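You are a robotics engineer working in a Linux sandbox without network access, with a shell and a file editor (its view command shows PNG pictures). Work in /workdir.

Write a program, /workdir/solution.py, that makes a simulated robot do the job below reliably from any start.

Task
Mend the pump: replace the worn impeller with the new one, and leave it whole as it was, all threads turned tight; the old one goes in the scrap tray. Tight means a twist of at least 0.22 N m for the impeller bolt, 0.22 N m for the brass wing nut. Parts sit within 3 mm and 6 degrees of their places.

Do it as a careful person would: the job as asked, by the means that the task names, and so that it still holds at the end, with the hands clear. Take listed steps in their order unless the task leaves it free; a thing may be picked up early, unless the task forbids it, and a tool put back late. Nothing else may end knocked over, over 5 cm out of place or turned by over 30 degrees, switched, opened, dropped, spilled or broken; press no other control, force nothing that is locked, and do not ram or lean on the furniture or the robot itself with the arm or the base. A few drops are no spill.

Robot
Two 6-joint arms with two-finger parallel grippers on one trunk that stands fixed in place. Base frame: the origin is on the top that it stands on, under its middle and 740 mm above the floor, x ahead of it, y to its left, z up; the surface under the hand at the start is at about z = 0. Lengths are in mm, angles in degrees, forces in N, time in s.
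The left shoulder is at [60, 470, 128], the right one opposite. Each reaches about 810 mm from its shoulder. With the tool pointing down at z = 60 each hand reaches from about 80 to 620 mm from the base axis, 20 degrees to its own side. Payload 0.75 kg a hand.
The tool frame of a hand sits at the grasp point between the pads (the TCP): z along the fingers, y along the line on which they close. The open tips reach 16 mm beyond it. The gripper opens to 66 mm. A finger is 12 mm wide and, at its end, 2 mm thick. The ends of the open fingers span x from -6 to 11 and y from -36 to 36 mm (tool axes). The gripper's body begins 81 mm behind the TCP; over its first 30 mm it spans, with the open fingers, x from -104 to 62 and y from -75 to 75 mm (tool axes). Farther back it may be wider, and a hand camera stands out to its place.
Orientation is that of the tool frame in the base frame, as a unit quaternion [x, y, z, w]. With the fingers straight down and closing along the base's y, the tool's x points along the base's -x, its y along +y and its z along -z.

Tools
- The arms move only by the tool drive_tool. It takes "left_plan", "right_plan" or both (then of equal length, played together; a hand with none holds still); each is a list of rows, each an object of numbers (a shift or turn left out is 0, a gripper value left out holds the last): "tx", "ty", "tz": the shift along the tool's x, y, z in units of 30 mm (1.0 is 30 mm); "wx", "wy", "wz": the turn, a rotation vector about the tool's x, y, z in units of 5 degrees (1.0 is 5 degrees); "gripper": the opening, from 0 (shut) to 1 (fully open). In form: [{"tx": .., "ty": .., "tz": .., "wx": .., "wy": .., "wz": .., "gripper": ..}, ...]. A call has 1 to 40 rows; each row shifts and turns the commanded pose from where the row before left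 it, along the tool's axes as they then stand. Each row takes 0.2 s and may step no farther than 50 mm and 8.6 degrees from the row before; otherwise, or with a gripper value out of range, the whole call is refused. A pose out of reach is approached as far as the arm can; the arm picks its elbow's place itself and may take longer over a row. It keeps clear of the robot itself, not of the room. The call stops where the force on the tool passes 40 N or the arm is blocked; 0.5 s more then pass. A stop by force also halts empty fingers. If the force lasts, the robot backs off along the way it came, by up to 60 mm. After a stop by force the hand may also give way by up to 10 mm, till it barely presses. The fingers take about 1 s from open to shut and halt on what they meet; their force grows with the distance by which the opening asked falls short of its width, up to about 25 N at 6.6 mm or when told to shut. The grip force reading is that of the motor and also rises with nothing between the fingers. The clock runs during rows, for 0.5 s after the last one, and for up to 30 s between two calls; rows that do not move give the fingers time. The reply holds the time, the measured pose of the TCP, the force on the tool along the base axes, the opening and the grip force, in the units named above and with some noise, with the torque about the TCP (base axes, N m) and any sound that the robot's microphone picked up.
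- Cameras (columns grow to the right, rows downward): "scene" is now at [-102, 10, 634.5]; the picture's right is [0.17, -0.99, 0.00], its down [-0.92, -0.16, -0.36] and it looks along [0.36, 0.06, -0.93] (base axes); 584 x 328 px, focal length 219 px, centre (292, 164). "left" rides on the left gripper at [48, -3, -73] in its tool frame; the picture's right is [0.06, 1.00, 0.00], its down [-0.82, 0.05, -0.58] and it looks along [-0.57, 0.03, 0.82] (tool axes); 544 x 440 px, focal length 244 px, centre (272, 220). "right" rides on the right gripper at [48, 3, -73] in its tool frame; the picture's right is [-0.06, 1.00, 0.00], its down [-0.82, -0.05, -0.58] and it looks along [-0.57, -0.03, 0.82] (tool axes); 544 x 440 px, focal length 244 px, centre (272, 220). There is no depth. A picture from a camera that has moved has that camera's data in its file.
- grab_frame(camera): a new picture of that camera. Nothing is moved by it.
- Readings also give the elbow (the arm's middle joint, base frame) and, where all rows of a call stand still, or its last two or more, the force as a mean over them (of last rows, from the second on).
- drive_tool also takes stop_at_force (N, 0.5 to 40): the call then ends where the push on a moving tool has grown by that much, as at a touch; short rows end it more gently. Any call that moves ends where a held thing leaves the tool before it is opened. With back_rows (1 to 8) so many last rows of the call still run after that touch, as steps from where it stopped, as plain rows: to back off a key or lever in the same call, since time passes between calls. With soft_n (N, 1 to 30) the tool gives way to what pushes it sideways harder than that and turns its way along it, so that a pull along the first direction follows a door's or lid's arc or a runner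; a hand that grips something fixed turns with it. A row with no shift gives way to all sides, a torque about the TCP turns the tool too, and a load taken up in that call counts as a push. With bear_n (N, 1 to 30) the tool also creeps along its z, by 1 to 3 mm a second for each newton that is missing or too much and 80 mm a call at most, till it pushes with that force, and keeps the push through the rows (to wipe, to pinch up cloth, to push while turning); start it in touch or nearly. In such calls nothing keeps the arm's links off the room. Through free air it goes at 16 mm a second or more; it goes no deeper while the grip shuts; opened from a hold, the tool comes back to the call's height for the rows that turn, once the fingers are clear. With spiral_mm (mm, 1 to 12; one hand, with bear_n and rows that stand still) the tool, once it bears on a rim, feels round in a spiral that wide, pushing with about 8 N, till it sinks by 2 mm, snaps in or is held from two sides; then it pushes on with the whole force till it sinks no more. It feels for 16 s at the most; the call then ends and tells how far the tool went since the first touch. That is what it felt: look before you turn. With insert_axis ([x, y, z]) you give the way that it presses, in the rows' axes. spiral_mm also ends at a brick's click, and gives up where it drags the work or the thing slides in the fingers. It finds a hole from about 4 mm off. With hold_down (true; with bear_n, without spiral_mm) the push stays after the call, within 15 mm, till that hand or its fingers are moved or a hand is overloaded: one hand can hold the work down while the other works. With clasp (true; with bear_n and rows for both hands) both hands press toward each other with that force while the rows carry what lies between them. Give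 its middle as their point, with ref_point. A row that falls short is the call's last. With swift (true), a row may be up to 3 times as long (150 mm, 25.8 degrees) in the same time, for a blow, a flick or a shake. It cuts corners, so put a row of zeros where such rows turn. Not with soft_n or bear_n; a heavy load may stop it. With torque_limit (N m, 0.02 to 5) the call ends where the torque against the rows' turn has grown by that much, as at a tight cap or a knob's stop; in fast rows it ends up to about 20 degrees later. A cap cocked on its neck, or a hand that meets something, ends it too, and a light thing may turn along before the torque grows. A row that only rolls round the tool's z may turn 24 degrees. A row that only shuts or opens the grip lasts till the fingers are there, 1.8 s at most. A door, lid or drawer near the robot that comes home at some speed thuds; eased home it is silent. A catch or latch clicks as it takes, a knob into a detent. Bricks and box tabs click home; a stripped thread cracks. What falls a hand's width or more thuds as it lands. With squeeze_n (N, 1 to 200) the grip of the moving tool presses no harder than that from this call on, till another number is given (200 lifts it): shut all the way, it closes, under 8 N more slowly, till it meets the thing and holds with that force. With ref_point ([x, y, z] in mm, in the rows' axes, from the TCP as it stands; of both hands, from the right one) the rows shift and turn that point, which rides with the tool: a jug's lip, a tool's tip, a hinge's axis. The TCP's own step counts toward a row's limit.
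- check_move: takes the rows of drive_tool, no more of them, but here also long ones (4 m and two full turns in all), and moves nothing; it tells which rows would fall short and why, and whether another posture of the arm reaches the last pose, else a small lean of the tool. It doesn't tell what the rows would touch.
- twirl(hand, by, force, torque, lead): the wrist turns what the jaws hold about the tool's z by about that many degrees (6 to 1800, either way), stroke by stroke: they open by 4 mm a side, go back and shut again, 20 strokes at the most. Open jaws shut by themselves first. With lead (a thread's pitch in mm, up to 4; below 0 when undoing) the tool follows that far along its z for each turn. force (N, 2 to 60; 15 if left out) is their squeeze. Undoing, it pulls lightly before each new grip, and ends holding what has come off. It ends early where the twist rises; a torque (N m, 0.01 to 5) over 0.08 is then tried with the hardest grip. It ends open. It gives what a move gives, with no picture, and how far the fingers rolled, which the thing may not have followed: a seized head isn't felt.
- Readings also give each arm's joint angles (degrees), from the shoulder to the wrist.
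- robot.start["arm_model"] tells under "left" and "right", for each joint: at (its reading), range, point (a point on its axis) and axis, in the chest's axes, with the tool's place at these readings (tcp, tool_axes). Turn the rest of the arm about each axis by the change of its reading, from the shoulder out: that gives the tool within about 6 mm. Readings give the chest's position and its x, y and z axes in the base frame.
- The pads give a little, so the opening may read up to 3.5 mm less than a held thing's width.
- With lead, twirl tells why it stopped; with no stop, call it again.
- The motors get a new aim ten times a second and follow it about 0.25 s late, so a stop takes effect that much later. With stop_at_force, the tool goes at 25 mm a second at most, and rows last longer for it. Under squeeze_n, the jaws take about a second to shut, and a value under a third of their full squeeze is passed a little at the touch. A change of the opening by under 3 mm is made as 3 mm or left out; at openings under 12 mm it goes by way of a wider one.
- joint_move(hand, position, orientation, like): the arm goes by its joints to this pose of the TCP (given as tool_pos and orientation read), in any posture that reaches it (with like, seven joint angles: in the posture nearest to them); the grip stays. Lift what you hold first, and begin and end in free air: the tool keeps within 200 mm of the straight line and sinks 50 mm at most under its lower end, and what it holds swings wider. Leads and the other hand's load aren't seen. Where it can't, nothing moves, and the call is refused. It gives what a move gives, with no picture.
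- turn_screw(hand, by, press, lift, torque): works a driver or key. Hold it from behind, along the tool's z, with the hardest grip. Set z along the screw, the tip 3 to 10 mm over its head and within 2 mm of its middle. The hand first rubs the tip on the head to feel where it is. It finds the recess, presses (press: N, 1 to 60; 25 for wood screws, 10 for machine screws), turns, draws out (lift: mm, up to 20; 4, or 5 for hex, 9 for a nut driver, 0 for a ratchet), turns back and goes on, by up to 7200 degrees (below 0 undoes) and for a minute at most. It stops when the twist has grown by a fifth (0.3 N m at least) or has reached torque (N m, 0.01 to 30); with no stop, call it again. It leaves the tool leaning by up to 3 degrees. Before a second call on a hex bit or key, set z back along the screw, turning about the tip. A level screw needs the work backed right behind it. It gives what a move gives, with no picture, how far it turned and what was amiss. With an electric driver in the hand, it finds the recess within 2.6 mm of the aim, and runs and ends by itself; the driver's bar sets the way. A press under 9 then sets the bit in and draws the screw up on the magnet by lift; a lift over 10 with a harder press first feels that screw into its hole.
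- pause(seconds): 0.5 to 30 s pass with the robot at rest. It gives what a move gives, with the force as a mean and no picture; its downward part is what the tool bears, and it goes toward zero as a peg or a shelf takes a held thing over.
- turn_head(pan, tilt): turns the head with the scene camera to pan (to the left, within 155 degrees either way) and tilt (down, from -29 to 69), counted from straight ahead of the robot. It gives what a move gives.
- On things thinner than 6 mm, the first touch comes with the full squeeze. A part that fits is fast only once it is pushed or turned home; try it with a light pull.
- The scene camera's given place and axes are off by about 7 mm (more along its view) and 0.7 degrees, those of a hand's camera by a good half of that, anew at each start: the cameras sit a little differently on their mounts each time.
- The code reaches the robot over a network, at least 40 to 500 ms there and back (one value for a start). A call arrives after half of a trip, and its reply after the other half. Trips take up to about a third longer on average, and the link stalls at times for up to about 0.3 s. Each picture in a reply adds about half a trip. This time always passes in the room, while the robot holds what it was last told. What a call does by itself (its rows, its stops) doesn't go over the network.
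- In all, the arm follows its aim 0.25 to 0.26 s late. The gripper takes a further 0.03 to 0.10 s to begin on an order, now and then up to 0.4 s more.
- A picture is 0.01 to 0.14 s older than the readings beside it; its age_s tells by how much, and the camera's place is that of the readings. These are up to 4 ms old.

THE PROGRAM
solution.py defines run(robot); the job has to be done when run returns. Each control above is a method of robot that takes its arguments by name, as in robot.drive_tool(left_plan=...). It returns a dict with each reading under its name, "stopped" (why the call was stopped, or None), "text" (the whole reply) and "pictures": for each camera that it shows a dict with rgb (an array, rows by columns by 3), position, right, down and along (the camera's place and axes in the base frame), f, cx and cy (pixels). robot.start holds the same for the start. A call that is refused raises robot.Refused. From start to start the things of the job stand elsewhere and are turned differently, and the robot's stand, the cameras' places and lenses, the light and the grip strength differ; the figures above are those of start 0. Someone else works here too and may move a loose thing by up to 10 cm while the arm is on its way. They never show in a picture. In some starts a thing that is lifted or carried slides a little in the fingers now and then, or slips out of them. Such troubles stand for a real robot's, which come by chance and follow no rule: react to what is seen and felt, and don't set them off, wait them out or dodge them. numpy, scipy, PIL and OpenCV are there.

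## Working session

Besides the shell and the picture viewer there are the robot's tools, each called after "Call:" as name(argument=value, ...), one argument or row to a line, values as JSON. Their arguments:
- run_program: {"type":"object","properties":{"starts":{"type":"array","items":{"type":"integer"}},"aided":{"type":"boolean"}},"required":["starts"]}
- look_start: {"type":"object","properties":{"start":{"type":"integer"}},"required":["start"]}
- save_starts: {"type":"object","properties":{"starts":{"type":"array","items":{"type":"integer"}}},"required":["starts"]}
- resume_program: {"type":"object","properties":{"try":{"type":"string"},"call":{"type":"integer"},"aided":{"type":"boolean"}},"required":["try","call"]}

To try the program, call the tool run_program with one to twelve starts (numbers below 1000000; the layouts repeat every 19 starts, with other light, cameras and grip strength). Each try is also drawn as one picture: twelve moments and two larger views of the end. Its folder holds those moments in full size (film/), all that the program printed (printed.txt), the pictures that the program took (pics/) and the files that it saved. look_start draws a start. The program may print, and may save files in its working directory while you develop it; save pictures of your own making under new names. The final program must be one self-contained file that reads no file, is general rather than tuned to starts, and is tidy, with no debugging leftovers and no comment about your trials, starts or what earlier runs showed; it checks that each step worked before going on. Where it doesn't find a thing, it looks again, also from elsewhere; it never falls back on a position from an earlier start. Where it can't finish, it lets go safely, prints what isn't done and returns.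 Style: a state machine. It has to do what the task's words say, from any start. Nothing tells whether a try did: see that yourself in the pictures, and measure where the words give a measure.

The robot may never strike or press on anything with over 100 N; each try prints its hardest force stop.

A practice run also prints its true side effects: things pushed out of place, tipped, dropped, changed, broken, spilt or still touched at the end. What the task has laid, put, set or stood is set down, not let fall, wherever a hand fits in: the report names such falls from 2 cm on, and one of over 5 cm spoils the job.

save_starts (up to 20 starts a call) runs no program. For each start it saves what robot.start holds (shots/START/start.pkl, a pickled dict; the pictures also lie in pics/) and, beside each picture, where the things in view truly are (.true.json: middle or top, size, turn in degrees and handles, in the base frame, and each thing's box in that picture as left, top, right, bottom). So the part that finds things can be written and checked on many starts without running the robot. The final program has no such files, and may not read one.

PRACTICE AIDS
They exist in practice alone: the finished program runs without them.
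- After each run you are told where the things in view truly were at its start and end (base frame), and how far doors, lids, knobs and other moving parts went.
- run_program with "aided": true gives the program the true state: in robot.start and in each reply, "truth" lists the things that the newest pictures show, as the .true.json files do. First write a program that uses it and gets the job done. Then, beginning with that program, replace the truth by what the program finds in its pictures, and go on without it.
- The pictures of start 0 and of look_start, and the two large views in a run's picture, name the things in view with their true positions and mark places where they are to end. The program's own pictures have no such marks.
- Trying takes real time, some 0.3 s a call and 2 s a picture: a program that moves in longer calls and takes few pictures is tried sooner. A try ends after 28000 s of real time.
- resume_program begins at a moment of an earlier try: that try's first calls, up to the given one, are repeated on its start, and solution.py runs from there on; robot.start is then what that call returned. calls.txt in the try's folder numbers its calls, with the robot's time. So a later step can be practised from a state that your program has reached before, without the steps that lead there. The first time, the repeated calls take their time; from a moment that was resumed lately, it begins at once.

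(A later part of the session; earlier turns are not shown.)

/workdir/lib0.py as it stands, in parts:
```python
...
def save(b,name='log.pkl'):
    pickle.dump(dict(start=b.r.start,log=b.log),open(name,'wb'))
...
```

```bash
cd /workdir && cat src/c_arm.py
```

```text
# ---------------------------------------------------------------- the robot


class Link:
    """The robot and its latest readings."""

    def __init__(self, robot):
        self.robot = robot
        self.reading = dict(robot.start)

    def call(self, name, **arguments):
        try:
            reply = getattr(self.robot, name)(**arguments)
        except self.robot.Refused as refusal:
            raise Trouble(f"{name} was refused: {refusal}")
        self.reading.update(reply)
        return reply

    def picture(self, camera):
        return self.call("grab_frame", camera=camera)["pictures"][camera]


class Arm:
    """One arm. Its poses are corrected for the joints' zero errors, its moves for their stiction."""

    JOINTS = [0, 1, 3, 4, 5, 6]
    WRIST = 200.0                                               # behind the TCP
    BEND = 28.0                                                 # of the elbow, at the least, for fine work
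    STIFFNESS = np.array([2.5, 2.4, 4.0, 0.7, 1.5, 0.2])        # N m per degree
    PLAY = np.array([0.15, 0.9, 0.4, 0.15, 0.18, 0.25])         # how far a moving joint trails its aim
    TRUST = np.array([0.15, 0.6, 0.3, 0.3, 0.3, 0.2])           # weight of the felt against the reckoned lead
    FINE = np.array([0.06, 0.08, 0.08, 0.12, 0.12, 0.3])        # the least turn that is worth asking for
    BODY = np.array([(0, y, -96, 26) for y in (-62, -30, 0, 30, 62)]    # the gripper as balls: centre and radius
                    + [(0, s * 42, -52, 20) for s in (1, -1)] + [(3, s * 32, -18, 13) for s in (1, -1)]
                    + [(55, 0, -84, 24), (-78, 0, -135, 32), (0, 0, -150, 45), (0, 0, -200, 50)], float)

    def __init__(self, link, side):
        self.link, self.side = link, side
        self.sign = 1 if side == "left" else -1
        model = link.reading["arm_model"][side]
        chest = pose(link.reading["chest position"], np.array(link.reading["chest axes"]).T)
        axes = np.array(model["axis"])[self.JOINTS] @ chest[:3, :3].T
        self.axes = axes / np.linalg.norm(axes, axis=1, keepdims=True)
        self.points = apply(chest, np.array(model["point"])[self.JOINTS])
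        self.limits = np.array(model["range"])[self.JOINTS]
        self.zero = np.array(model["at"])[self.JOINTS]
        self.home = chest @ pose(model["tcp"], Rotation.from_matrix(np.array(model["tool_axes"]).T).as_matrix())
        self.shoulder = self.points[1]
        self.bias = np.zeros(6)
        self.aim, self.play = None, self.PLAY
        self.mount = inverse(self.reported()) @ camera_pose(link.reading["pictures"][side])
        self.wood, self.shut = None, False

    # ---- where it is

    def read(self, name):
        return np.array(self.link.reading[f"{self.side}_{name}"])

    def opening(self):
        return float(self.read("opening"))

    def twist(self):
        """The torque with which the hand turns things anticlockwise, as seen from above."""
        return -float(self.read("ft_torque")[2])

    def reported(self):
        return pose(self.read("tool_pos"), Rotation.from_quat(self.read("orientation")).as_matrix())

    def kinematics(self, q):
        """The tool's pose at joint angles q, and its change per degree of each joint."""
        T, axes, points = np.eye(4), [], []
        for axis, point, turn in zip(self.axes, self.points, rot(self.axes * (q - self.zero)[:, None])):
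            axes.append(T[:3, :3] @ axis)
            points.append(apply(T, point))
            T = T @ pose(point - turn @ point, turn)
        T = T @ self.home
        return T, np.hstack([np.radians(np.cross(axes, T[:3, 3] - np.array(points))), axes]).T

    def angles(self):
        """The true joint angles: the rounded readings, refined by the reported pose, plus the zero errors."""
        q = self.read("joint angles")[self.JOINTS]
        T, J = self.kinematics(q)
        weighted = J.T / np.repeat([0.06, 0.04], 3) ** 2
        return q + np.linalg.solve(weighted @ J + np.eye(6) / 0.04 ** 2, weighted @ gap(T, self.reported())) + self.bias

    def tool(self):
        return self.kinematics(self.angles())[0]

    def azimuth(self, position):
        return bearing(position - self.shoulder)

    def lead(self):
        """How far each joint's aim is ahead of the joint, from the motors' torques and from what was asked."""
        T, J = self.kinematics(self.angles())
        at_wrist = np.degrees(J[:3].T) + np.cross(J[3:].T, -self.WRIST * T[:3, 2])
        torques = np.r_[at_wrist[:3] @ self.read("contact_force") / 1000, J[3:, 3:].T @ self.read("ft_torque")]
        felt = -torques / self.STIFFNESS
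        if self.aim is None:
            return felt
        reckoned = self.aim - self.angles()
        return reckoned + self.TRUST * (felt - reckoned)

    # ---- what it sees

    def view(self):
        view = View(self.link.picture(self.side), self.tool() @ self.mount, self.wood)
        view.hide(finger_solid(self.opening()), self.tool())
        return view

    def find_mount(self):
        """Finds where the hand's camera truly sits, from the open fingers over the bare bench."""
        picture = self.link.picture(self.side)
        wood = View(picture, self.tool() @ self.mount, np.zeros(3))
        column, row = wood.centre.astype(int)
        between = np.s_[row - 100:row + 60, column - 45:column + 45]
        self.wood = np.array([np.median(channel[between]) for channel in (wood.light, wood.red, wood.yellow)])
        view, outline = View(picture, self.mount, self.wood), finger_outline(self.opening())
        T = search([view.edge_rating(outline)], [shift(z=z) for z in range(-14, 15, 2)], 12, 0.6)
        T, share = fit([(view, outline)], T, [6, 6, 6, 0.3, 0.3, 0.3])
        note('mount', self.side, gap(np.eye(4), T), share, self.wood)  # DEV
        if share > 0.6:
            self.mount = inverse(T) @ self.mount
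        return share > 0.6

    # ---- where it can go

    def solve(self, target, q):
        """The joint angles near q for a pose, or None."""
        for _ in range(30):
            T, J = self.kinematics(q)
            error = gap(T, target)
            if np.abs(error).max() < 0.005:
                return q
            step = np.linalg.solve(J.T @ J + 1e-4 * np.eye(6), J.T @ error)
            q = q + step * min(1, 20 / np.abs(step).max())
        return None

    def allows(self, q, margin=1.0):
        return np.all((q - self.bias > self.limits[:, 0] + margin) & (q - self.bias < self.limits[:, 1] - margin))

    def posture(self, target):
        """The joint angles for a pose, with the elbow up, or None where the arm cannot take it."""
        azimuth = self.azimuth(target[:3, 3])
        turn = wrap(bearing(-target[:3, 0]) - azimuth)
        q = self.solve(target, np.array([-self.sign * azimuth, 10, 80, 0, 90, self.sign * turn]))
        if q is None:
            return None
        q[5] = wrap(q[5])
        return q if self.allows(q) else None

    def drawn_in(self, T):
        """The pose, brought toward the shoulder as far as it takes for the elbow to stay bent."""
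        for way in range(0, 80, 8):
            nearer = pose(-way * heading(self.azimuth(T[:3, 3]))) @ T
            q = self.posture(nearer)
            if q is not None and q[2] > self.BEND - 5:
                return nearer
        return T

    def clearance(self, T, obstacles):
        """How far the gripper at T keeps from upright cylinders (x, y, radius, top), and the forearm from the trunk."""
        balls = np.c_[apply(T, self.BODY[:, :3]), self.BODY[:, 3]][:, None]
        gaps = np.maximum(apart(balls, obstacles) - obstacles[:, 2], balls[..., 2] - obstacles[:, 3]) - balls[..., 3]
        forearm = np.linspace(balls[-1, 0, :3], self.shoulder, 20)
        return np.r_[gaps.min(0), apart(forearm, POLE).min() - POLE[2] - 35]

    def between_hands(self, *poses):
        """How far two grippers at these poses keep from each other."""
        one, other = (apply(T, self.BODY[:, :3]) for T in poses)
        return np.min(np.linalg.norm(one[:, None] - other, axis=2) - self.BODY[:, 3:] - self.BODY[:, 3])

    def line(self, q, target, pace):
        """Joint angles along the straight line from q to a pose, a row apart; the wrist rolls within its range."""
        start, end = self.kinematics(q)[0], self.posture(target)
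        require(end is not None, f"a place is out of the {self.side} arm's reach")
        lean = np.cross(start[:3, 2], target[:3, 2])
        size = np.linalg.norm(lean)
        lean *= np.degrees(np.arctan2(size, start[:3, 2] @ target[:3, 2])) / (size + 1e-12)
        way = np.r_[target[:3, 3] - start[:3, 3], lean]
        swing = np.linalg.norm(lean) + abs(end[5] - q[5] - end[0] + q[0])
        count = int(np.ceil(max(np.linalg.norm(way[:3]) / pace, swing / 6.0, 1)))
        path, first = [], q
        for k in range(1, count + 1):
            q = self.solve(nudge(start, way * k / count), q)
            require(q is not None and self.allows(np.r_[q[:5], 0], -2), f"a way leaves the {self.side} arm's reach")
            path.append(np.r_[q[:5], first[5] + (end[5] - first[5]) * k / count])
        return path

    # ---- how it moves

    def drive(self, rows, **options):
        """Plays rows. Gives whether a torque limit ended them; any other stop is a trouble."""
        stopped = self.link.call("drive_tool", **{f"{self.side}_plan": rows}, **options)["stopped"]
        if stopped:
            note('   STOP', stopped)  # DEV
            self.aim = None
            require("torque_limit" in options and "torque" in stopped, stopped)
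        return bool(stopped)

    def move(self, *targets, pace=35.0, rest=0, pressing=False):
        """Goes through poses on straight lines, leading each joint by its stiction in the way that it is to turn.

        A greater lead that a joint has is kept, unless it comes from pressing on something."""
        path = [self.angles()]
        for target in targets:
            path += self.line(path[-1], target, pace)
        anchor, turned, lead, way = path[0].copy(), path[0].copy(), self.lead(), np.zeros(6)
        before, rows = self.kinematics(anchor + lead - self.bias)[0], []
        for q in path[1:]:
            moving = np.abs(q - anchor) > self.FINE
            turning = moving & (np.sign(q - anchor) != way)
            way[moving], turned[turning], anchor[moving] = np.sign(q - anchor)[moving], anchor[turning], q[moving]
            lead = way * (self.play if pressing else np.maximum(self.play, way * lead))
            after = self.kinematics(q + lead - self.bias)[0]
            rows += as_rows(inverse(before) @ after)
            before = after
        rows += [{}] * rest
        self.aim = None
        for k in range(0, len(rows), 40):
            self.drive(rows[k:k + 40])
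        dragged = (way * (self.angles() - turned) > 0.6) & (not pressing)
        self.aim = self.angles() + way * self.play
        self.play = np.where(dragged, np.clip(way * self.lead(), 0.6 * self.PLAY, 1.7 * self.PLAY), self.play)
        self.aim = np.where(dragged, self.angles() + way * self.play, path[-1] + lead)

    def travel(self, target, height):
        """Rises to a height, crosses round the trunk and comes down to a pose."""
        here = self.tool()
        way = [self.drawn_in(at_height(T, height)) if T[2, 3] < height else T for T in (here, target)]
        line = np.linspace(way[0][:3, 3], way[1][:3, 3], 21)
        nearest = np.argmin(apart(line, POLE))
        if 0 < nearest < 20 and apart(line[nearest], POLE) < 175:
            corner = np.r_[185 * heading(bearing(line[nearest] + [20, 0, 0]))[:2], line[nearest, 2]]
            way.insert(1, pose(corner, way[int(nearest > 10)][:3, :3]))
        self.move(*way[int(here[2, 3] >= height):], target, rest=2)

    def push(self, way):
        """Shifts the aim along the base's axes without turning it."""
        if self.aim is not None:
            self.aim = self.solve(pose(way) @ self.kinematics(self.aim)[0], self.aim)
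        self.drive(as_rows(pose(self.tool()[:3, :3].T @ way)))

    def glide(self, point, goal, beyond=0.0, force=4.0, near=6.0, guided=-1.0):
        """Steers a point of the hand up or down the plumb line through goal, in steps that are shortest when near.

        From `guided` before the goal it steers no more. Goes on past goal by `beyond`, or ends where the hand
        bears with `force`. Gives how far short of the goal it is."""
        frame = rot(UP * self.azimuth(goal))
        errors, free = [(apply(self.tool(), point) - goal) @ frame], []
        way = -1 if beyond > 1 else -np.sign(errors[0][2])
        load = 0  # DEV
        while way * errors[-1][2] < beyond - 0.7 and len(errors) < 90:
            size = np.clip((-way * errors[-1][2] - near) / 3, 1, 3)
            limit = size * np.array([0.5, 1]) * (-way * errors[-1][2] > guided)
            self.push(frame @ np.r_[np.clip(-0.6 * errors[-1][:2], -limit, limit), way * size])
            errors.append((apply(self.tool(), point) - goal) @ frame)
            load = -way * self.read("contact_force")[2]
            gained = [way * (errors[-1][2] - before[2]) for before in errors[::-1]]
            if gained[1] > 0.5:
                free.append(load)
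            stalled = len(gained) > 2 and gained[2] < 0.5 * size
            bearing_with = load - (np.clip(np.median(free), 4, 13) if free else 12)
            if bearing_with > (force if stalled else force + 8) or len(gained) > 12 and gained[12] < 1:
                break
        note('    glide', len(errors), np.median(free) if free else None, float(load), np.round(np.array(errors[-5:]).T, 1).tolist())  # DEV
        return -way * errors[-1][2]

    def relax(self):
        """Takes the strain out of the joints, so that the hand stays put when it lets go."""
        self.move(self.tool())

    def grip(self, opening):
        self.shut = opening == 0
        self.drive([{"gripper": opening / 66}, {}])
        return self.opening()

    def roll(self, angle, pace=20.0, **options):
        """Rolls the hand about its own axis, anticlockwise from above. Gives whether a torque limit ended it."""
        count = int(np.ceil(abs(angle) / pace))
        stopped = self.drive([{"wz": -angle / count / 5}] * count, **options)
        if self.aim is not None:
            self.aim[5] = self.angles()[5] + np.sign(angle) * self.sign * self.play[5]
        return stopped


class Survey:
    """Works out the pump's place and the joints' zero errors from the hands' sightings of the pump."""

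    def __init__(self, arms):
        self.arms, self.sightings = arms, []

    def add(self, arm, seen):
        """Takes in a sighting, corrects the arms and gives the pump's pose."""
        self.sightings.append((self.arms.index(arm), arm.angles() - arm.bias, inverse(arm.tool()) @ seen))
        spread = np.r_[np.tile([0.7, 0.7, 0.7, 2.5, 2.5, 2.5], 2), 50, 50, 0.7, 20]
        guess = at_height(levelled(seen), STRAINER_TOP)

        def pump_at(x):
            return nudge(guess, np.r_[x[12:15], 0, 0, x[15]])

        def misfit(x):
            errors = [gap(self.arms[k].kinematics(q + x[6 * k:6 * k + 6])[0] @ relative, pump_at(x))
                      for k, q, relative in self.sightings]
            return np.r_[(np.array(errors) / np.repeat([0.7, 0.25], 3)).ravel(), x / spread]

        x = least_squares(misfit, np.zeros(16), method="lm").x
        for k, each in enumerate(self.arms):
            each.bias, each.aim = x[6 * k:6 * k + 6], None
        note('survey', x[:12], pump_at(x)[:3, 3], 'res', np.abs(misfit(x)[:-16]).max())  # DEV
        return pump_at(x)
```

```bash
cd /workdir && cat src/d_parts.py; ls runs/064_start208/pics | tail -30
```

```text
# ---------------------------------------------------------------- the parts


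class Part:
    """A loose part: how it is seen and gripped, where it was seen last, and how it sits in the hand if it is held."""

    GRIP_HEIGHT = 0.0       # of the pads above the part's origin
    PAD = np.zeros(3)       # the point of the hand that goes there
    LEAN = 0.0
    YAWS = range(0, 360, 15)
    OPENING, WIDTH = 52.0, 0.0
    STAND = 0.0             # its origin's height when it stands on the bench
    ROOM = 45.0             # the free radius that it needs there
    CRUISE = 215.0          # the height at which the hand clears everything with it
    COLOUR, RADIUS, MIDDLE, FILL = "brass", 0.0, 0.0, (0.0, 0.0)    # the patch of colour that it makes
    OBLONG = False          # whether that patch shows how it is turned
    GUIDED = 0.0            # the height above its seat from which the shaft or the studs lead it

    def __init__(self, name, arm, T):
        self.name, self.arm, self.pose = name, arm, T
        self.held, self.lost, self.misses = None, False, 0

    def grasp(self, yaw):
        """The hand's pose in the part's frame."""
        return hand(UP * self.GRIP_HEIGHT, yaw, self.LEAN) @ pose(-self.PAD)

    def grip_point(self):
        return self.pose[:3, 3] + UP * self.GRIP_HEIGHT

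    def is_gripped(self):
        return self.arm.shut and abs(self.arm.opening() - self.WIDTH) < 2.5

    def spot(self, view, span, centre):
        """Finds the part roughly, by its colour, at the height where it was and within a span of a centre."""
        centre = np.r_[centre[:2], self.pose[2, 3] + self.MIDDLE]
        T, fill = view.locate(self.COLOUR, centre, span, self.RADIUS, 1 + span / 150)
        note('  spot', self.name, T[:3, 3], fill)  # DEV
        require(self.FILL[0] < fill < self.FILL[1], f"the {self.name} is not to be seen")
        self.pose = upright(T[:3, 3] - UP * self.MIDDLE, bearing((T if self.OBLONG else self.pose)[:3, 0]))

    def see(self, view, span=5.0):
        """Finds the part exactly: in the hand, within a short span of where it was, or by colour within a long one."""
        if self.held is not None:
            self.pose = self.arm.tool() @ self.held
        if span > 30:
            self.spot(view, span, self.pose[:3, 3])
        T, share = self.align(view, min(span, 24), span > 30)
        note('  see', self.name, T[:3, 3], round(bearing(T[:3, 0])), round(tilt(T), 1), 'd', gap(self.pose, T)[:3], float(share))  # DEV
        require(share > 1, f"the {self.name} is not where it was expected")
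        self.pose = T
        if self.held is not None:
            self.held = inverse(self.arm.tool()) @ T
        return T

    def raised(self, span):
        """The poses to try at different heights: a held part may have slid down in the fingers."""
        heights = np.linspace(-span / 3, span / 3, 5) if self.held is None else (0, -2, -4, -6, -8)
        return [shift(z=z) @ self.pose for z in heights]

    def align(self, view, span, any_yaw):
        """Fits the part's shape. Gives its pose, and how well it matches (1 is just enough)."""
        raise NotImplementedError


class Strainer(Part):
    GRIP_HEIGHT, OPENING, WIDTH = 18.0, 66.0, 31.1
    COLOUR, RADIUS, MIDDLE, FILL = "grey", 82.0, -6.0, (0.55, 1.2)
    STAND, ROOM, CRUISE, GUIDED = 34.0, 76.0, 225.0, 4.0

    def align(self, view, span, any_yaw):
        yaws = range(-90, 90, 3) if any_yaw else range(-6, 7, 2)
        guesses = [T @ spin(yaw) for T in self.raised(span) for yaw in yaws]
        T = search([view.hole_rating(HOLES)], guesses, span, 1.5)
        for _ in range(2):
            T, share = fit([(view, STRAINER)], T, [30, 30, 30, 5, 5, 5])
        return T, share / 0.3


class Fastener(Part):
    """A threaded part that the fingers spin by half turns."""

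    HALF_TURNS = 13         # from tight to free
    PITCH = 1.0
    SINK = 0.0              # the share of its rise by which the fingers take it deeper
    undone = 0              # half turns

    def rise(self):
        return self.PITCH / 2 * np.clip(self.undone, 0, self.HALF_TURNS)

    def grip_point(self):
        return super().grip_point() - UP * self.SINK * self.rise()

    def count_half_turn(self, way):
        before = self.rise()
        self.undone += way
        self.pose = shift(z=self.rise() - before) @ self.pose


class Nut(Fastener):
    GRIP_HEIGHT, PAD, OPENING, WIDTH = 19.5, np.array([1, 0, 0]), 52.0, 14.6
    YAWS, ROOM = (0, 180), 40.0
    RADIUS, MIDDLE, FILL = 22.0, 12.0, (0.12, 0.7)
    PITCH, SINK = 1.25, 0.35

    def is_tight(self, twist):
        """The reading has the wrist's friction in it."""
        return twist > 0.58

    def align(self, view, span, any_yaw):
        if self.held is None:
            guesses = [self.pose @ spin(yaw) for yaw in range(-90, 90, 10)]
            slack = [5, 5, 0.5 if self.pose[2, 3] < 50 else 0.1, 0.1, 0.1, 30]
        else:
            yaws = bearing(self.arm.tool()[:3, 0]) + np.arange(-30, 31, 10)
            guesses = [upright(T[:3, 3], yaw) for T in self.raised(span) for yaw in yaws]
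            slack = [0.1, 0.1, 3, 2, 2, 30]
        T, overlap = view.match(NUT, "brass", guesses, slack)
        return T, overlap / 0.7


class Impeller(Part):
    GRIP_HEIGHT, PAD, LEAN, OPENING, WIDTH = 10.5, np.array([4, 0, 11.5]), 22.0, 37.0, 25.3
    YAWS = range(9, 360, 60)    # the fingers go down between the vanes
    RADIUS, MIDDLE, FILL = 40.0, 6.0, (0.6, 1.25)
    GUIDED = 14.0

    def align(self, view, span, any_yaw):
        T = search([view.edge_rating(IMPELLER)], self.raised(span), span, 0.8)
        T, share = fit([(view, IMPELLER)], T, [5, 5, 4, 3, 3, 0.1] if self.held is not None else [5, 5, 4, 1, 1, 0.1])
        if self.held is None:
            T = search([view.edge_rating(VANES)], [T @ spin(yaw) for yaw in range(-30, 30, 2)], 0, 1)
        return T, share / 0.4


class WornImpeller(Impeller):
    COLOUR = "rust"


class Bolt(Fastener):
    GRIP_HEIGHT, OPENING, WIDTH = 4.8, 34.0, 18.4
    COLOUR, RADIUS, MIDDLE, FILL = "steel", 10.0, -6.0, (0.6, 1.25)
    SINK, STAND = 0.75, 22.0

    def is_tight(self, twist):
        """Finger-tight will do. The fingers slip off the round collar soon after it has come home."""
        return twist > (0.14 if self.undone > 2 else 0.095)

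    def align(self, view, span, any_yaw):
        if self.held is None:
            steps = np.arange(-span, span + 0.1, 3)
            guesses, slack = [shift(x, y) @ self.pose for x in steps for y in steps], [5, 5, 0.1, 0.1, 0.1, 0.1]
        else:
            guesses, slack = self.raised(span), [0.1, 0.1, 3, 0.1, 0.1, 0.1]
        T, overlap = view.match(BOLT, "steel", guesses, slack)
        return T, overlap / 0.65


class Key(Part):
    GRIP_HEIGHT, LEAN, OPENING, WIDTH = 106.5, 30.0, 45.0, 13.9
    YAWS, CRUISE = (0, 180), 280.0
    COLLAR = 85.3           # where the yellow begins, above the tip
    COLOUR, RADIUS, MIDDLE, FILL = "yellow", 42.0, 108.0, (0.07, 0.6)
    OBLONG = True

    def align(self, view, span, any_yaw):
        if self.held is None:
            T, overlap = view.match(KEY_HANDLE, "brass", [self.pose], [9, 9, 0.5, 0.1, 0.1, 10])
            return T, overlap / 0.75
        grip = self.pose @ shift(z=self.GRIP_HEIGHT)
        bar, overlap = view.match(KEY_BAR, "brass", [shift(z=z) @ grip for z in range(-18, 7, 3)], [3, 3, 8, 2, 4, 2])
        view.hide(KEY_BAR, bar)
        grip = pose(bar[:3, 3], grip[:3, :3])
        swings = [grip @ pose(turn=rot([a, b, 0])) @ shift(z=-self.GRIP_HEIGHT)
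                  for a in np.arange(-7, 7.1, 0.5) for b in np.arange(-10, 10.1, 0.6)]
        T = search([view.edge_rating(view.facing(KEY_SHAFT, self.pose))], swings, 0, 1)
        T, share, end_share = self.fit_shaft([view], T, 0.5)
        return T, min(overlap / 0.8, share / 0.35, end_share / 0.4)

    def align_from_aside(self, views):
        """Finds the held key in views from several sides: its height by its yellow collar, its tip by its shaft."""
        felt, heights, collars = self.arm.tool() @ self.held, np.arange(62, 105, 0.5), []
        for view in views:
            across = np.arange(-10, 11)[:, None] * heading(bearing(view.camera[:3, 3] - felt[:3, 3]) + 90)
            widths = view.chart("yellow", apply(felt, heights[:, None] * UP)[:, None] + across).sum(1)
            collars.append(heights[np.argmax(widths > 4)])
        ratings = [view.edge_rating(view.facing(KEY_SHAFT, felt)) for view in views]
        guesses = [felt @ shift(z=np.median(collars) - self.COLLAR + z) for z in np.arange(-3, 3.1, 0.6)]
        T, share, _ = self.fit_shaft(views, search(ratings, guesses, 14, 0.7), 2)
        require(share > 0.45, "the key's shaft is not to be seen")
        return T

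    def fit_shaft(self, views, T, slide):
        """Fits the shaft of the held key, which may swing and slide in the grip. Also gives the shares that match."""
        down = np.r_[0, 0, -self.GRIP_HEIGHT, np.zeros(7)]
        sights = [(view, view.facing(KEY_SHAFT, T) + down) for view in views]
        grip, share = fit(sights, T @ shift(z=self.GRIP_HEIGHT), [slide] * 3 + [4, 4, 0.1], (3, 3, 2, 2, 2), 1)
        T = grip @ shift(z=-self.GRIP_HEIGHT)
        end_share = fit([(view, view.facing(KEY_END, T)) for view in views], T, [0.001] * 6, (2,), 1)[1]
        note('  shaft', float(share), float(end_share))  # DEV
        return T, share, end_share


class Tray(Part):
    STAND = TRAY_FLOOR
    COLOUR, RADIUS, MIDDLE, FILL = "red", 68.0, 18.0, (0.6, 1.3)

    def align(self, view, span, any_yaw):
        steps = np.linspace(-span, span, 5)
        guesses = [upright(self.pose[:3, 3] + [x, y, 0], yaw) for x in steps for y in steps for yaw in range(0, 90, 10)]
        T, overlap = view.match(TRAY, "red", guesses, [9, 9, 0.02, 0.01, 0.01, 10])
        return T, overlap / 0.7
814_scene.json
814_scene.png
817_right.json
817_right.png
819_right.json
819_right.png
821_right.json
821_right.png
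835_right.json
835_right.png
848_right.json
848_right.png
878_right.json
878_right.png
930_right.json
930_right.png
937_right.json
937_right.png
939_scene.json
939_scene.png
941_scene.json
941_scene.png
943_right.json
943_right.png
962_scene.json
962_scene.png
964_left.json
964_left.png
987_left.json
987_left.png
```

```bash
cd /workdir && python3 -c "
from PIL import Image
ims=[Image.open(f'runs/064_start208/pics/{n}_right.png').convert('RGB') for n in ('848','878','930','937')]
W=Image.new('RGB',(1088,880))
for i,im in enumerate(ims): W.paste(im,((i%2)*544,(i//2)*440))
W.save('/tmp/m.png')
"; sed -n 845,945p runs/064_start208/calls.txt | cut -c1-160 | awk 'NR%4==1'
```

```text
845 1279.7 s drive_tool
849 1284.0 s drive_tool
853 1288.2 s drive_tool
857 1292.5 s drive_tool
861 1296.7 s drive_tool
865 1301.0 s drive_tool
869 1306.0 s grab_frame
873 1312.5 s drive_tool
877 1326.7 s turn_head
881 1333.2 s drive_tool
885 1338.0 s drive_tool
889 1343.6 s drive_tool
893 1348.6 s drive_tool
897 1353.9 s drive_tool
901 1358.3 s grab_frame
905 1367.0 s drive_tool
909 1371.3 s drive_tool
913 1375.5 s drive_tool
917 1379.8 s drive_tool
921 1383.9 s drive_tool
925 1388.9 s drive_tool
929 1397.9 s drive_tool
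933 1403.2 s drive_tool
937 1408.9 s drive_tool
941 1413.9 s drive_tool
```

View /tmp/m.png

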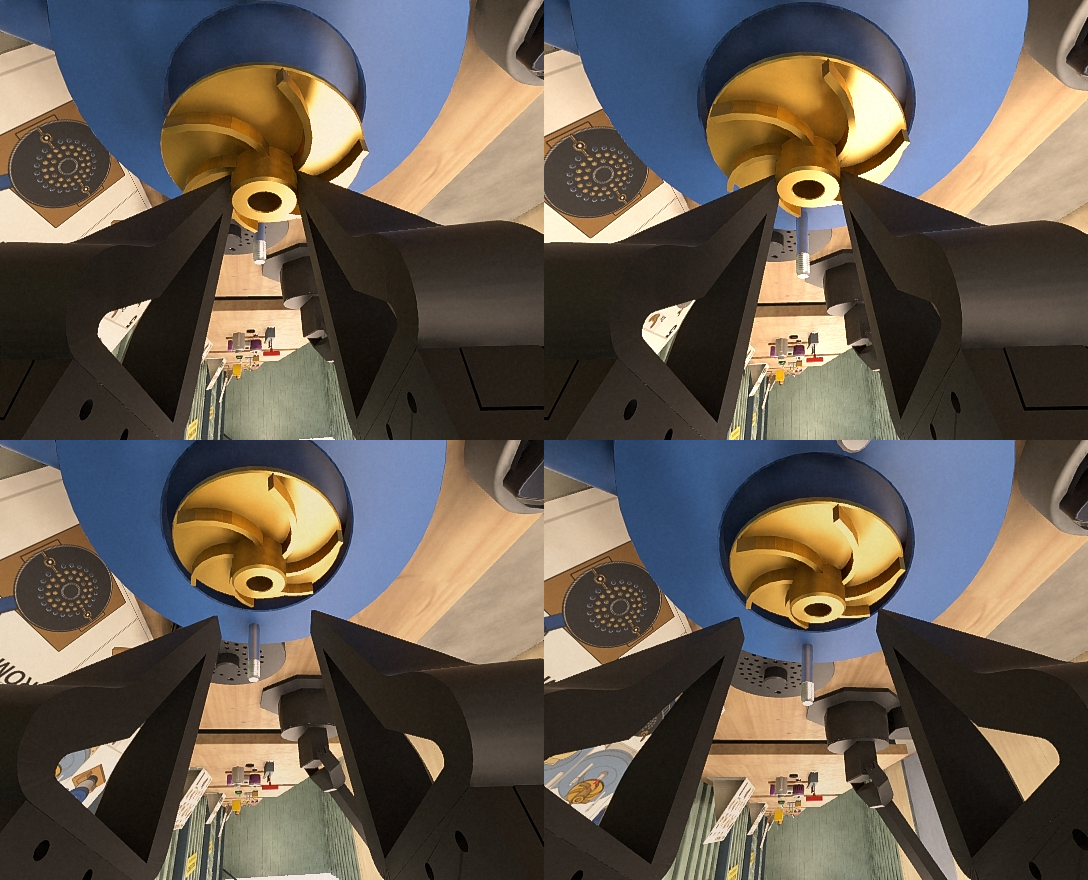

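```bash
cd /workdir && cat src/a_geometry.py | sed -n 1,205p
```

```text
"""Mends the pump: opens it, swaps the worn impeller for the new one and closes it again.

Lengths are in mm, angles in degrees, forces in N and torques in N m, all in the base frame unless said otherwise.
"""
from collections import Counter
from contextlib import suppress

import cv2
import numpy as np
from scipy.optimize import least_squares
from scipy.spatial.transform import Rotation

UP = np.array([0.0, 0.0, 1.0])
DOWN = np.diag([-1.0, 1.0, -1.0])


class Trouble(Exception):
    """A step did not work out."""


FAILURES = (Trouble, ValueError, cv2.error)     # the last two come of fits to useless pictures


def note(*a): pass  # DEV


def require(condition, complaint):
    if not condition:
        raise Trouble(complaint)


# ---------------------------------------------------------------- geometry


def rot(vector):
    return Rotation.from_rotvec(vector, degrees=True).as_matrix()


def rotvec(matrix):
    return Rotation.from_matrix(matrix).as_rotvec(degrees=True)


def pose(position=(0, 0, 0), turn=None):
    T = np.eye(4)
    T[:3, 3] = position
    if turn is not None:
        T[:3, :3] = turn
    return T


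def shift(x=0.0, y=0.0, z=0.0):
    return pose((x, y, z))


def spin(angle):
    return pose(turn=rot(UP * angle))


def inverse(T):
    return pose(-T[:3, :3].T @ T[:3, 3], T[:3, :3].T)


def apply(T, points):
    return np.asarray(points, float) @ T[:3, :3].T + T[:3, 3]


def gap(A, B):
    """Shift and rotation vector, in the outer axes, that take pose A to pose B."""
    return np.r_[B[:3, 3] - A[:3, 3], rotvec(B[:3, :3] @ A[:3, :3].T)]


def nudge(T, step):
    return pose(T[:3, 3] + step[:3], rot(step[3:]) @ T[:3, :3])


def wrap(angle, period=360.0):
    return (angle + period / 2) % period - period / 2


def bearing(vector):
    return np.degrees(np.arctan2(vector[1], vector[0]))


def heading(angle):
    return rot(UP * angle)[:, 0]


def apart(a, b):
    """The level distance between places."""
    return np.linalg.norm(np.asarray(a)[..., :2] - np.asarray(b)[..., :2], axis=-1)


def tilt(T):
    return np.degrees(np.arccos(np.clip(T[2, 2], -1, 1)))


def upright(position, yaw):
    return pose(position) @ spin(yaw)


def levelled(T):
    return upright(T[:3, 3], bearing(T[:3, 0]))


def at_height(T, z):
    return shift(z=z - T[2, 3]) @ T


def hand(position, yaw, lean=0.0):
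    """The hand pointing down and, by the lean, forward in the direction yaw."""
    return pose(position, rot(UP * yaw) @ DOWN @ rot([0, -lean, 0]))


def as_rows(step):
    """A step in the tool's axes, as rows for drive_tool that are short enough."""
    turn = rotvec(step[:3, :3])
    count = int(max(np.linalg.norm(step[:3, 3]) / 48, np.linalg.norm(turn) / 8.4)) + 1
    parts = [rot(-turn * k / count) @ step[:3, 3] / count for k in range(count)]
    names = ("tx", "ty", "tz", "wx", "wy", "wz")
    return [dict(zip(names, map(float, np.r_[part / 30, turn / count / 5]))) for part in parts]


# ---------------------------------------------------------------- shapes
# An outline is an array of edge points: place, tangent, outward direction and polarity
# (+1: brighter outside, -1: darker outside, 0: either). A solid is a list of convex point clouds.


def circle(radius, z, count, centre=(0, 0), polarity=0):
    a = (np.arange(count) + 0.5) * 2 * np.pi / count
    out = np.stack([np.cos(a), np.sin(a), np.zeros(count)], 1)
    return np.hstack([out * radius + [*centre, z], np.cross(UP, out), out, np.full((count, 1), polarity)])


def segment(a, b, count, out, polarity=0):
    a, b = np.array(a, float), np.array(b, float)
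    t = (np.arange(count)[:, None] + 0.5) / count
    rest = np.r_[(b - a) / np.linalg.norm(b - a), out, polarity]
    return np.hstack([a + t * (b - a), np.tile(rest, (count, 1))])


def vane(turn):
    """Both upper edges of one of the impeller's swept vanes."""
    spine = np.array([radius * heading(turn - 27 + 2.15 * radius) + UP * 9.5 for radius in range(17, 40, 2)])
    across = np.cross(UP, np.diff(spine, axis=0))
    across *= 1.2 / np.linalg.norm(across, axis=1, keepdims=True)
    return np.vstack([segment(a + s * n, b + s * n, 1, s * n)
                      for a, b, n in zip(spine, spine[1:], across) for s in (1, -1)])


def cylinder(radius, bottom, top, chamfer=0.0):
    rings = ((radius - chamfer, bottom), (radius, bottom + chamfer), (radius, top - chamfer), (radius - chamfer, top))
    return np.vstack([circle(r, z, 24)[:, :3] for r, z in rings])


def rounded_box(size, radius, z):
    ball = np.vstack([circle(np.cos(a), np.sin(a), 16)[:, :3] for a in np.radians([-80, -55, -30, -8, 8, 30, 55, 80])])
    return np.sign(ball) * (np.array(size) / 2 - radius) + radius * ball + UP * z


def finger_outline(opening):
    parts, y = [], opening / 2
    for s in (1, -1):
        parts += [segment((1, s * (y + 0.15), 15.3), (7.8, s * (y + 0.2), 15.5), 14, (0, -s, 1), 1),
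                  segment((-1.2, s * (y + 0.25), 13.4), (-10.78, s * (y + 2.81), -14), 24, (-1, -s, 0), 1),
                  segment((9.7, s * (y + 2.08), 13.55), (13.34, s * (y + 9.65), -4), 24, (1, 0, 0), 1)]
    return np.vstack(parts)


def finger_solid(opening):
    finger = np.array([(-25, 6, -55), (-1.2, 0, 13.4), (1, 0, 15.6), (8, 0, 15.6), (9.9, 2, 13.6),
                       (13.5, 9.7, -4), (21, 25, -38), (-25, 70, -55)]) + [0, opening / 2, 0]
    return [finger, finger * [1, -1, 1]]


# Origins: the strainer's top face, the housing's top face, the impeller's and the nut's underside,
# the bolt's top and the key's tip. The studs, the wings and the key's handle lie along x.
HOLES = np.array([radius * heading(360 * k / count) for radius, count in ((26.42, 12), (37.58, 18), (48.8, 22))
                  for k in range(count) if count != 22 or k % 11])
STRAINER = np.vstack([circle(82, 0, 120, polarity=1)] + [circle(2.75, 0, 8, hole[:2], 1) for hole in HOLES])
IMPELLER = np.vstack([circle(40, 3, 80), circle(13, 19.5, 40), circle(6.2, 20, 20, polarity=1)])
VANES = np.vstack([vane(turn) for turn in range(0, 360, 60)])
BOLT = [cylinder(10.15, -12, -6.3, 0.8), cylinder(4.8, -7, 0, 0.3)]
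KEY_HOLE = circle(3.1, -1.2, 24, polarity=1)
KEY_END = circle(2.3, 0.2, 40)[np.r_[:6, 34:40]]
KEY_SHAFT = np.vstack([segment((0, s * 2.5, 50), (0, s * 2.5, 2), 30, (0, s, 0), 1) for s in (1, -1)] + [KEY_END])
STUD_END = np.vstack([segment((0, s * 4.1, 0.5), (0, s * 4.1, 8), 8, (0, s, 0), -1) for s in (1, -1)]
                     + [circle(4.1, 0, 24, polarity=-1)[np.r_[:5, 19:24]], circle(3.2, 12, 24, polarity=-1)[8:16]])
KEY_BAR = [rounded_box((78, 15, 20), 4.7, 0)]
KEY_HANDLE = [KEY_BAR[0] + UP * 106.5, cylinder(4.5, 86, 98)]
WING = np.array([(x, y, z) for x, z in ((6, 1), (6, 8), (13.6, 21), (16, 21), (19.5, 20), (19.5, 15)) for y in (-2, 2)])
NUT = [cylinder(8, 0.5, 10.2, 0.8), WING, WING * [-1, 1, 1]]
TRAY = [np.array([(x, y, z) for x in (-62.5, 62.5) for y in (-62.5, 62.5) for z in (-4, 26)])]
IMPELLER_BULK = [cylinder(41, 0, 11), cylinder(14, 0, 21)]

STRAINER_TOP = 142.0    # heights above the bench
HOUSING_TOP = 108.0
IMPELLER_SEAT = 98.0
BOLT_TOP = 131.0
BLOCK_TOP = 34.0
KEY_TIP = 4.0
TRAY_FLOOR = 4.0
STUD_TOP = 153.0
STUD = 62.0             # from the pump's axis
BOARD = (98.0, 82.0)    # how far the board under the pump reaches, along and across the studs
POLE = np.array([0.0, 0.0, 35.0, 700.0])    # the trunk: x, y, radius, top
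```

```bash
cd /workdir && cat lg.sh mk.sh; cat harness.py | head -150
```

```text
#!/bin/bash
# lg.sh run from_regex nlines
awk -v pat="$2" '$0 ~ pat {p=1} p' runs/$1/log.txt | sed -E 's/ +/ /g; s/; the commanded.*//' | grep -vE "${4:-^ shaft}" | cut -c1-${W:-150} | head -${3:-30}
#!/bin/bash
# mk.sh [python kwargs for harness.start]
cd /workdir; cat src/[a-e]_*.py > core.py
cat > solution.py <<F
import sys; sys.path.insert(0,'/workdir')
import harness
def run(robot): harness.start(robot,$1)
F
python3 -c "import core"
"""dev harness: logs, checkpoints, annotated views"""
import sys, os, pickle, traceback, numpy as np, cv2
import core
np.set_printoptions(precision=2, suppress=True, linewidth=220)
def start(robot, resume=None, until=None, patch=None, truth=False, state=None):
    LOG=open('log.txt','w'); TR=open('trace.txt','w'); views=[]; J=[None]
    def note(*a): print(*[round(float(x),2) if isinstance(x,(float,np.floating)) else x for x in a],file=LOG,flush=True)
    core.note=note
    call0=core.Link.call
    def call(self,name,**k):
        r=call0(self,name,**k); self.calls=getattr(self,'calls',0)+1
        if name=='drive_tool':
            s='left' if 'left_plan' in k else 'right'; rows=k[s+'_plan']; ask=np.sum([[w.get(n,0)*30 for n in ('tx','ty','tz')] for w in rows],0); g=lambda n:' '.join(f'{x:.1f}' for x in np.ravel(r[s+'_'+n]))
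            print(self.calls,s[0],len(rows),'ask',' '.join(f'{x:.1f}' for x in core.Rotation.from_quat(r[s+'_orientation']).apply(ask)),'p',g('tool_pos'),'F',g('contact_force'),'M',' '.join(f'{x:.2f}' for x in r[s+'_ft_torque']),'o',g('opening'),g('grip_force'),'q',g('joint angles'),[l[:120] for l in r['text'].split('\n') if 'reach' in l or 'short' in l] or '',file=TR,flush=True)
        for l in r['text'].split('\n'):
            if 'sound' in l or 'heard' in l or 'microphone' in l: note('   SOUND',l[:150])
        return r
    core.Link.call=call
    init0=core.View.__init__
    def init(self,*a,**k):
        init0(self,*a,**k)
        if J[0] is not None: self.n=J[0].link.calls; self.truth=J[0].link.reading.get('truth'); views.append(self)
    core.View.__init__=init
    def flush():
        os.makedirs('v',exist_ok=True)
        for v in views:
            if not hasattr(v,'fits') and not hasattr(v,'matched'): continue
            im=cv2.resize(v.rgb,None,fx=2,fy=2,interpolation=cv2.INTER_CUBIC).copy()
            last={}
            for o,T,ok in getattr(v,'fits',[]): last[len(o)]=(o,T,ok)
            for o,T,ok in last.values():
                for u,k in zip(v.trace(o,T)[1],ok):
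                    if abs(u).max()<5000: cv2.circle(im,(int(u[0]*2),int(u[1]*2)),1,(0,255,0) if k else (255,0,0),-1)
            if hasattr(v,'matched'):
                for P in v.matched[0]: cv2.polylines(im,[cv2.convexHull((v.project(core.apply(v.matched[1],P))*2).clip(-5000,5000).astype(np.int32))],True,(0,255,255),1)
            cv2.imwrite(f'v/{v.n:04d}.jpg',im[...,::-1],[1,88])
        pickle.dump({v.n:(cv2.imencode('.png',v.rgb)[1],v.camera,v.focal,v.centre,v.wood,np.packbits(v.clear>.5),v.truth) for v in views},open(f'v/raw{J[0].link.calls:04d}.pkl','wb'))
        views.clear()
    class Stop(Exception): pass
    def checkpoint(self,st):
        flush(); l=self.link; r,l.robot=l.robot,None; rd=l.reading; l.reading={k:v for k,v in rd.items() if k!='pictures'}
        pickle.dump((self,st.__name__),open(f'cp{l.calls:04d}_{st.__name__}.pkl','wb')); l.robot,l.reading=r,rd
        note('==',st.__name__,'call',l.calls,'t',rd['t'])
        if until and (st.__name__ in until.split() or until=='next') and l.calls>first: raise Stop()
    core.Job.checkpoint=checkpoint
    def tr(self,part):
        if not truth: return ''
        r=self.link.call('grab_frame',camera=part.arm.side if part is not self.bolt or self.key.held is None else 'right')
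        nm=part.name.split()[-1]; ts=[t for t in r.get('truth',[]) if t['name'].endswith(nm) and 'centre' in t]
        ts.sort(key=lambda t:core.apart(t['centre'],part.pose[:3,3]))
        return [(t['centre'],t['yaw'],t['tilt']) for t in ts[:1]]
    core.Job.truth=tr
    if resume:
        import glob
        c=[pickle.load(open(glob.glob('/workdir/runs/'+r+'*.pkl')[0],'rb')) for r in resume.split()]
        job,name=min(c,key=lambda x:abs(x[0].link.reading['t']-robot.start['t'])); job.link.robot=robot; job.link.reading.update(robot.start)
    else:
        job=core.Job(robot); name='look_over_bench'; job.link.calls=0
    J[0]=job; first=job.link.calls
    try:
        if patch: patch(job,note)
        if state!='none': job.run(getattr(job,state or name))
    except Stop: pass
    except Exception: traceback.print_exc(limit=-4,file=sys.stdout)
    flush(); note('end call',job.link.calls,'t',job.link.reading['t'])
```

```bash
cd /workdir && for r in runs/062_* runs/063_*; do echo "== $r"; awk '/STATE seat_new_impeller|=== seat_new_impeller|seat_new_impeller/{p=1} /start_bolt/{p=0} p' $r/log.txt | grep -E "glide|TROUBLE" | tail -n +3 | cut -c1-170 | head -8; done 2>/dev/null | head -120
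```

```text
== runs/062_start57
    glide 43 3.3 9.4 [[0.1, 0.2, 0.1, 0.1, 0.1], [-0.4, -0.4, -0.3, -0.3, -0.3], [1.2, 0.7, -0.3, -0.3, -0.3]]
== runs/062_start58
    glide 41 3.5 14.1 [[0.3, 0.3, 0.4, 0.5, 0.8], [-0.3, -0.3, -0.3, -0.3, -0.3], [0.1, 0.0, 0.0, -0.1, -0.2]]
== runs/062_start59
    glide 35 3.0 9.2 [[-0.1, -0.2, 0.0, 0.0, 0.2], [-0.3, -0.1, -0.1, -0.1, -0.1], [1.4, 0.2, -0.2, -0.1, -0.2]]
== runs/062_start61
    glide 16 3.2 9.1 [[-0.2, -0.6, -0.6, -0.5, -0.2], [-0.3, -0.2, -0.3, -0.4, -0.7], [18.5, 17.1, 17.0, 16.9, 16.8]]
    glide 8 6.7 7.6 [[-0.4, -0.2, -0.9, -0.6, 0.7], [0.7, 2.0, 2.1, 2.5, 1.5], [-9.9, -7.2, -5.8, -4.2, 1.7]]
    glide 13 2.2 9.6 [[-0.4, -0.3, -0.3, -0.2, 0.2], [-0.6, -0.8, -0.8, -0.7, -0.4], [18.1, 18.0, 18.1, 18.0, 17.8]]
    glide 7 6.45 6.2 [[-0.7, -1.7, -0.5, -0.5, 0.8], [0.5, 1.2, 1.4, 1.7, 1.4], [-9.6, -8.8, -4.0, -2.0, 3.3]]
    glide 27 1.7 10.3 [[0.9, 1.0, 1.0, 1.0, 1.0], [-1.4, -1.3, -1.5, -1.4, -1.4], [8.7, 8.6, 8.5, 8.3, 8.1]]
    glide 11 8.65 7.2 [[-0.8, -1.0, -2.2, -0.5, -0.5], [-0.0, -0.3, 1.9, 2.3, 2.2], [-12.2, -10.1, -7.9, -1.7, 0.7]]
    glide 39 2.2 12.1 [[0.4, 0.4, 0.4, 0.4, 0.6], [1.1, 1.0, 1.0, 1.0, 1.0], [0.3, 0.1, 0.1, 0.1, 0.1]]
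== runs/062_start62
    glide 35 3.55 12.0 [[-0.4, -0.3, -0.1, -0.0, 0.0], [0.1, -0.0, 0.1, 0.2, 0.2], [1.7, 0.9, 0.0, 0.0, 0.1]]
== runs/062_start65
== runs/062_start66
    glide 33 2.9 10.9 [[-0.2, -0.1, -0.1, -0.1, -0.1], [-0.3, -0.3, -0.3, -0.3, -0.3], [2.2, 1.1, 0.8, 0.5, 0.5]]
== runs/062_start68
    glide 34 4.1 11.9 [[0.1, 0.1, -0.0, -0.0, -0.0], [0.3, 0.3, 0.3, 0.3, 0.3], [1.3, 1.0, -0.2, -0.3, -0.3]]
== runs/062_start70
    glide 42 3.4 10.5 [[0.5, 0.5, 0.4, 0.4, 0.5], [-0.7, -0.7, -0.9, -0.9, -0.8], [-0.1, -0.5, -1.5, -1.9, -2.0]]
== runs/062_start72
    glide 35 3.8 9.8 [[0.2, -0.2, 0.0, 0.1, 0.2], [-0.1, -0.1, -0.2, -0.0, -0.0], [2.3, 0.8, 0.2, 0.2, 0.1]]
== runs/062_start73
    glide 37 3.4 13.3 [[-0.4, -0.3, -0.2, -0.2, -0.2], [0.8, 0.8, 0.7, 0.7, 0.7], [-0.1, -0.5, -1.1, -1.1, -1.2]]
== runs/062_start74
    glide 37 3.6 11.5 [[-0.3, -0.2, -0.1, 0.0, 0.4], [-0.3, -0.1, -0.2, -0.1, -0.2], [1.1, -0.3, -0.3, -0.3, -0.4]]
== runs/063_start103
    glide 40 3.5 9.3 [[-0.6, -0.3, -0.3, -0.2, 0.1], [-0.1, 0.0, 0.1, 0.1, 0.2], [0.5, -0.1, -0.5, -0.5, -0.6]]
== runs/063_start108
    glide 41 3.5 9.6 [[-0.5, -0.3, 0.1, 0.1, 0.1], [-0.2, -0.2, -0.2, -0.2, -0.2], [-0.1, -0.1, -0.1, -0.1, -0.1]]
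== runs/063_start79
    glide 28 3.0 11.2 [[-0.2, -0.1, -0.4, -0.4, -0.4], [-0.3, -0.4, -0.3, -0.4, -0.4], [7.4, 7.3, 6.4, 6.2, 6.1]]
    glide 13 6.6 5.9 [[-0.5, -0.6, -0.4, -0.8, 0.3], [0.1, 0.4, 0.4, 0.2, 0.1], [-9.8, -7.9, -5.3, -3.0, 0.4]]
    glide 19 3.1 10.6 [[2.3, 2.3, 3.3, 3.2, 3.2], [1.1, 0.9, 1.1, 1.1, 1.2], [18.5, 17.1, 16.5, 16.4, 16.5]]
    glide 7 6.05 6.1 [[-5.4, -5.5, -3.8, -2.5, -0.5], [-2.1, -2.3, -2.2, -1.2, -1.0], [-12.4, -8.9, -5.0, -1.9, 0.7]]
    glide 13 2.7 9.9 [[4.8, 4.7, 4.8, 4.7, 4.8], [0.6, 0.5, 0.4, 0.4, 0.4], [18.1, 18.0, 17.2, 17.2, 17.2]]
    glide 6 6.8 6.8 [[-2.6, -3.9, -4.1, -2.9, -1.6], [-0.8, -1.2, -1.1, -1.2, -1.0], [-10.8, -11.0, -6.9, -2.7, 2.2]]
    glide 17 2.5 9.8 [[-0.0, -0.0, 0.0, 0.0, 0.0], [0.6, 0.6, 0.6, 0.6, 0.6], [12.6, 12.5, 12.5, 12.5, 12.4]]
    glide 9 7.0 8.1 [[-1.7, -1.0, -0.9, -0.3, 0.2], [-0.6, -0.9, -1.1, -1.3, -1.5], [-10.8, -7.3, -4.6, -1.9, 1.4]]
== runs/063_start82
    glide 36 3.2 11.8 [[-0.4, -0.5, -0.5, -0.4, -0.4], [-0.4, -0.5, -0.5, -0.4, -0.4], [2.6, 1.1, 0.6, 0.3, 0.2]]
== runs/063_start83
    glide 9 6.0 12.4 [[0.5, 1.1, 0.3, 0.2, 0.2], [-0.2, 0.0, 0.2, 0.3, 0.3], [10.0, 6.8, 6.1, 5.9, 5.9]]
TROUBLE Trouble('the hand does not get down to the new impeller')
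    glide 13 6.3 13.2 [[1.1, 1.3, 1.6, 1.9, 2.2], [-0.3, -0.0, 0.1, 0.2, 0.1], [4.4, 3.9, 2.8, 2.7, 2.7]]
    glide 9 11.5 11.5 [[-2.1, -1.5, -1.0, -0.7, -0.4], [0.7, 0.3, 0.3, 0.3, 0.7], [-11.8, -8.5, -5.6, -3.1, 0.3]]
    glide 34 3.85 9.5 [[0.0, 0.1, -0.1, -0.1, 0.0], [-0.2, -0.2, -0.2, -0.1, -0.1], [2.6, 1.6, -0.0, -0.1, -0.1]]
== runs/063_start84
    glide 21 3.2 9.4 [[0.4, 0.2, 0.1, 0.1, 0.3], [-0.0, -0.2, -0.0, -0.0, 0.0], [17.8, 16.5, 16.3, 16.2, 16.1]]
    glide 6 8.0 8.0 [[-0.1, -0.8, -2.1, -0.9, -0.3], [0.1, -0.3, 0.2, 0.2, 0.1], [-11.0, -11.3, -9.4, -4.3, -0.4]]
    glide 12 3.05 11.8 [[0.3, 0.9, 0.6, 1.1, 1.3], [-0.3, -0.2, 0.7, 0.6, 0.8], [20.7, 20.3, 18.2, 18.0, 17.9]]
    glide 6 7.6 7.5 [[0.0, -0.4, -3.6, -3.1, -1.4], [0.0, -0.1, 0.3, 0.4, 0.4], [-9.0, -9.0, -8.2, -4.7, 1.4]]
    glide 31 2.9 9.8 [[0.3, 0.7, 0.5, 0.5, 0.5], [-1.1, -1.2, -1.4, -1.5, -1.5], [2.3, 0.4, -0.4, -0.7, -0.9]]
== runs/063_start86
    glide 37 3.45 12.8 [[0.7, 0.7, 0.7, 0.9, 1.3], [0.7, 0.7, 0.7, 0.8, 1.0], [0.0, -0.2, -0.2, -0.3, -0.5]]
== runs/063_start87
    glide 36 4.15 12.3 [[-0.1, 0.2, 0.2, 0.4, 0.4], [0.4, 0.5, 0.4, 0.4, 0.4], [-0.0, -0.3, -0.9, -0.9, -0.9]]
== runs/063_start88
    glide 35 4.4 11.0 [[-0.4, -0.3, -0.6, -0.6, -0.6], [-0.2, -0.4, -0.4, -0.4, -0.4], [2.8, 0.9, 0.3, 0.3, 0.3]]
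== runs/063_start89
    glide 40 3.4 11.2 [[-0.1, -0.0, 0.1, 0.4, 0.6], [-0.5, -0.5, -0.5, -0.6, -0.6], [0.0, -0.2, -0.4, -0.4, -0.6]]
== runs/063_start90
    glide 36 3.2 10.8 [[-0.6, -0.5, -0.5, -0.5, -0.3], [0.6, 0.7, 0.8, 0.7, 0.8], [0.7, -0.7, -1.0, -1.0, -1.1]]
== runs/063_start94
    glide 18 3.7 10.5 [[-0.2, 0.2, -0.0, 0.0, 0.2], [1.1, 0.9, -0.3, -0.5, -0.4], [18.7, 17.7, 16.5, 16.3, 16.2]]
    glide 9 7.05 7.2 [[-1.5, -0.1, 0.2, 0.4, 0.5], [0.1, -0.5, -0.5, -0.4, -0.5], [-9.5, -5.7, -3.3, -0.8, 1.7]]
    glide 16 3.1 12.8 [[0.2, 0.5, 0.6, 1.0, 1.5], [0.2, 0.2, 0.2, 0.4, 0.5], [19.8, 18.7, 18.3, 18.3, 18.2]]
    glide 6 6.7 6.7 [[0.0, -1.2, -2.4, -1.7, -0.2], [0.0, 0.1, 0.3, 0.2, 0.1], [-8.8, -8.9, -7.7, -3.4, 0.9]]
    glide 33 2.7 10.3 [[0.6, 0.7, 0.6, 0.6, 0.8], [-1.6, -1.7, -1.7, -1.7, -1.6], [0.5, -0.0, -0.2, -0.2, -0.3]]
```

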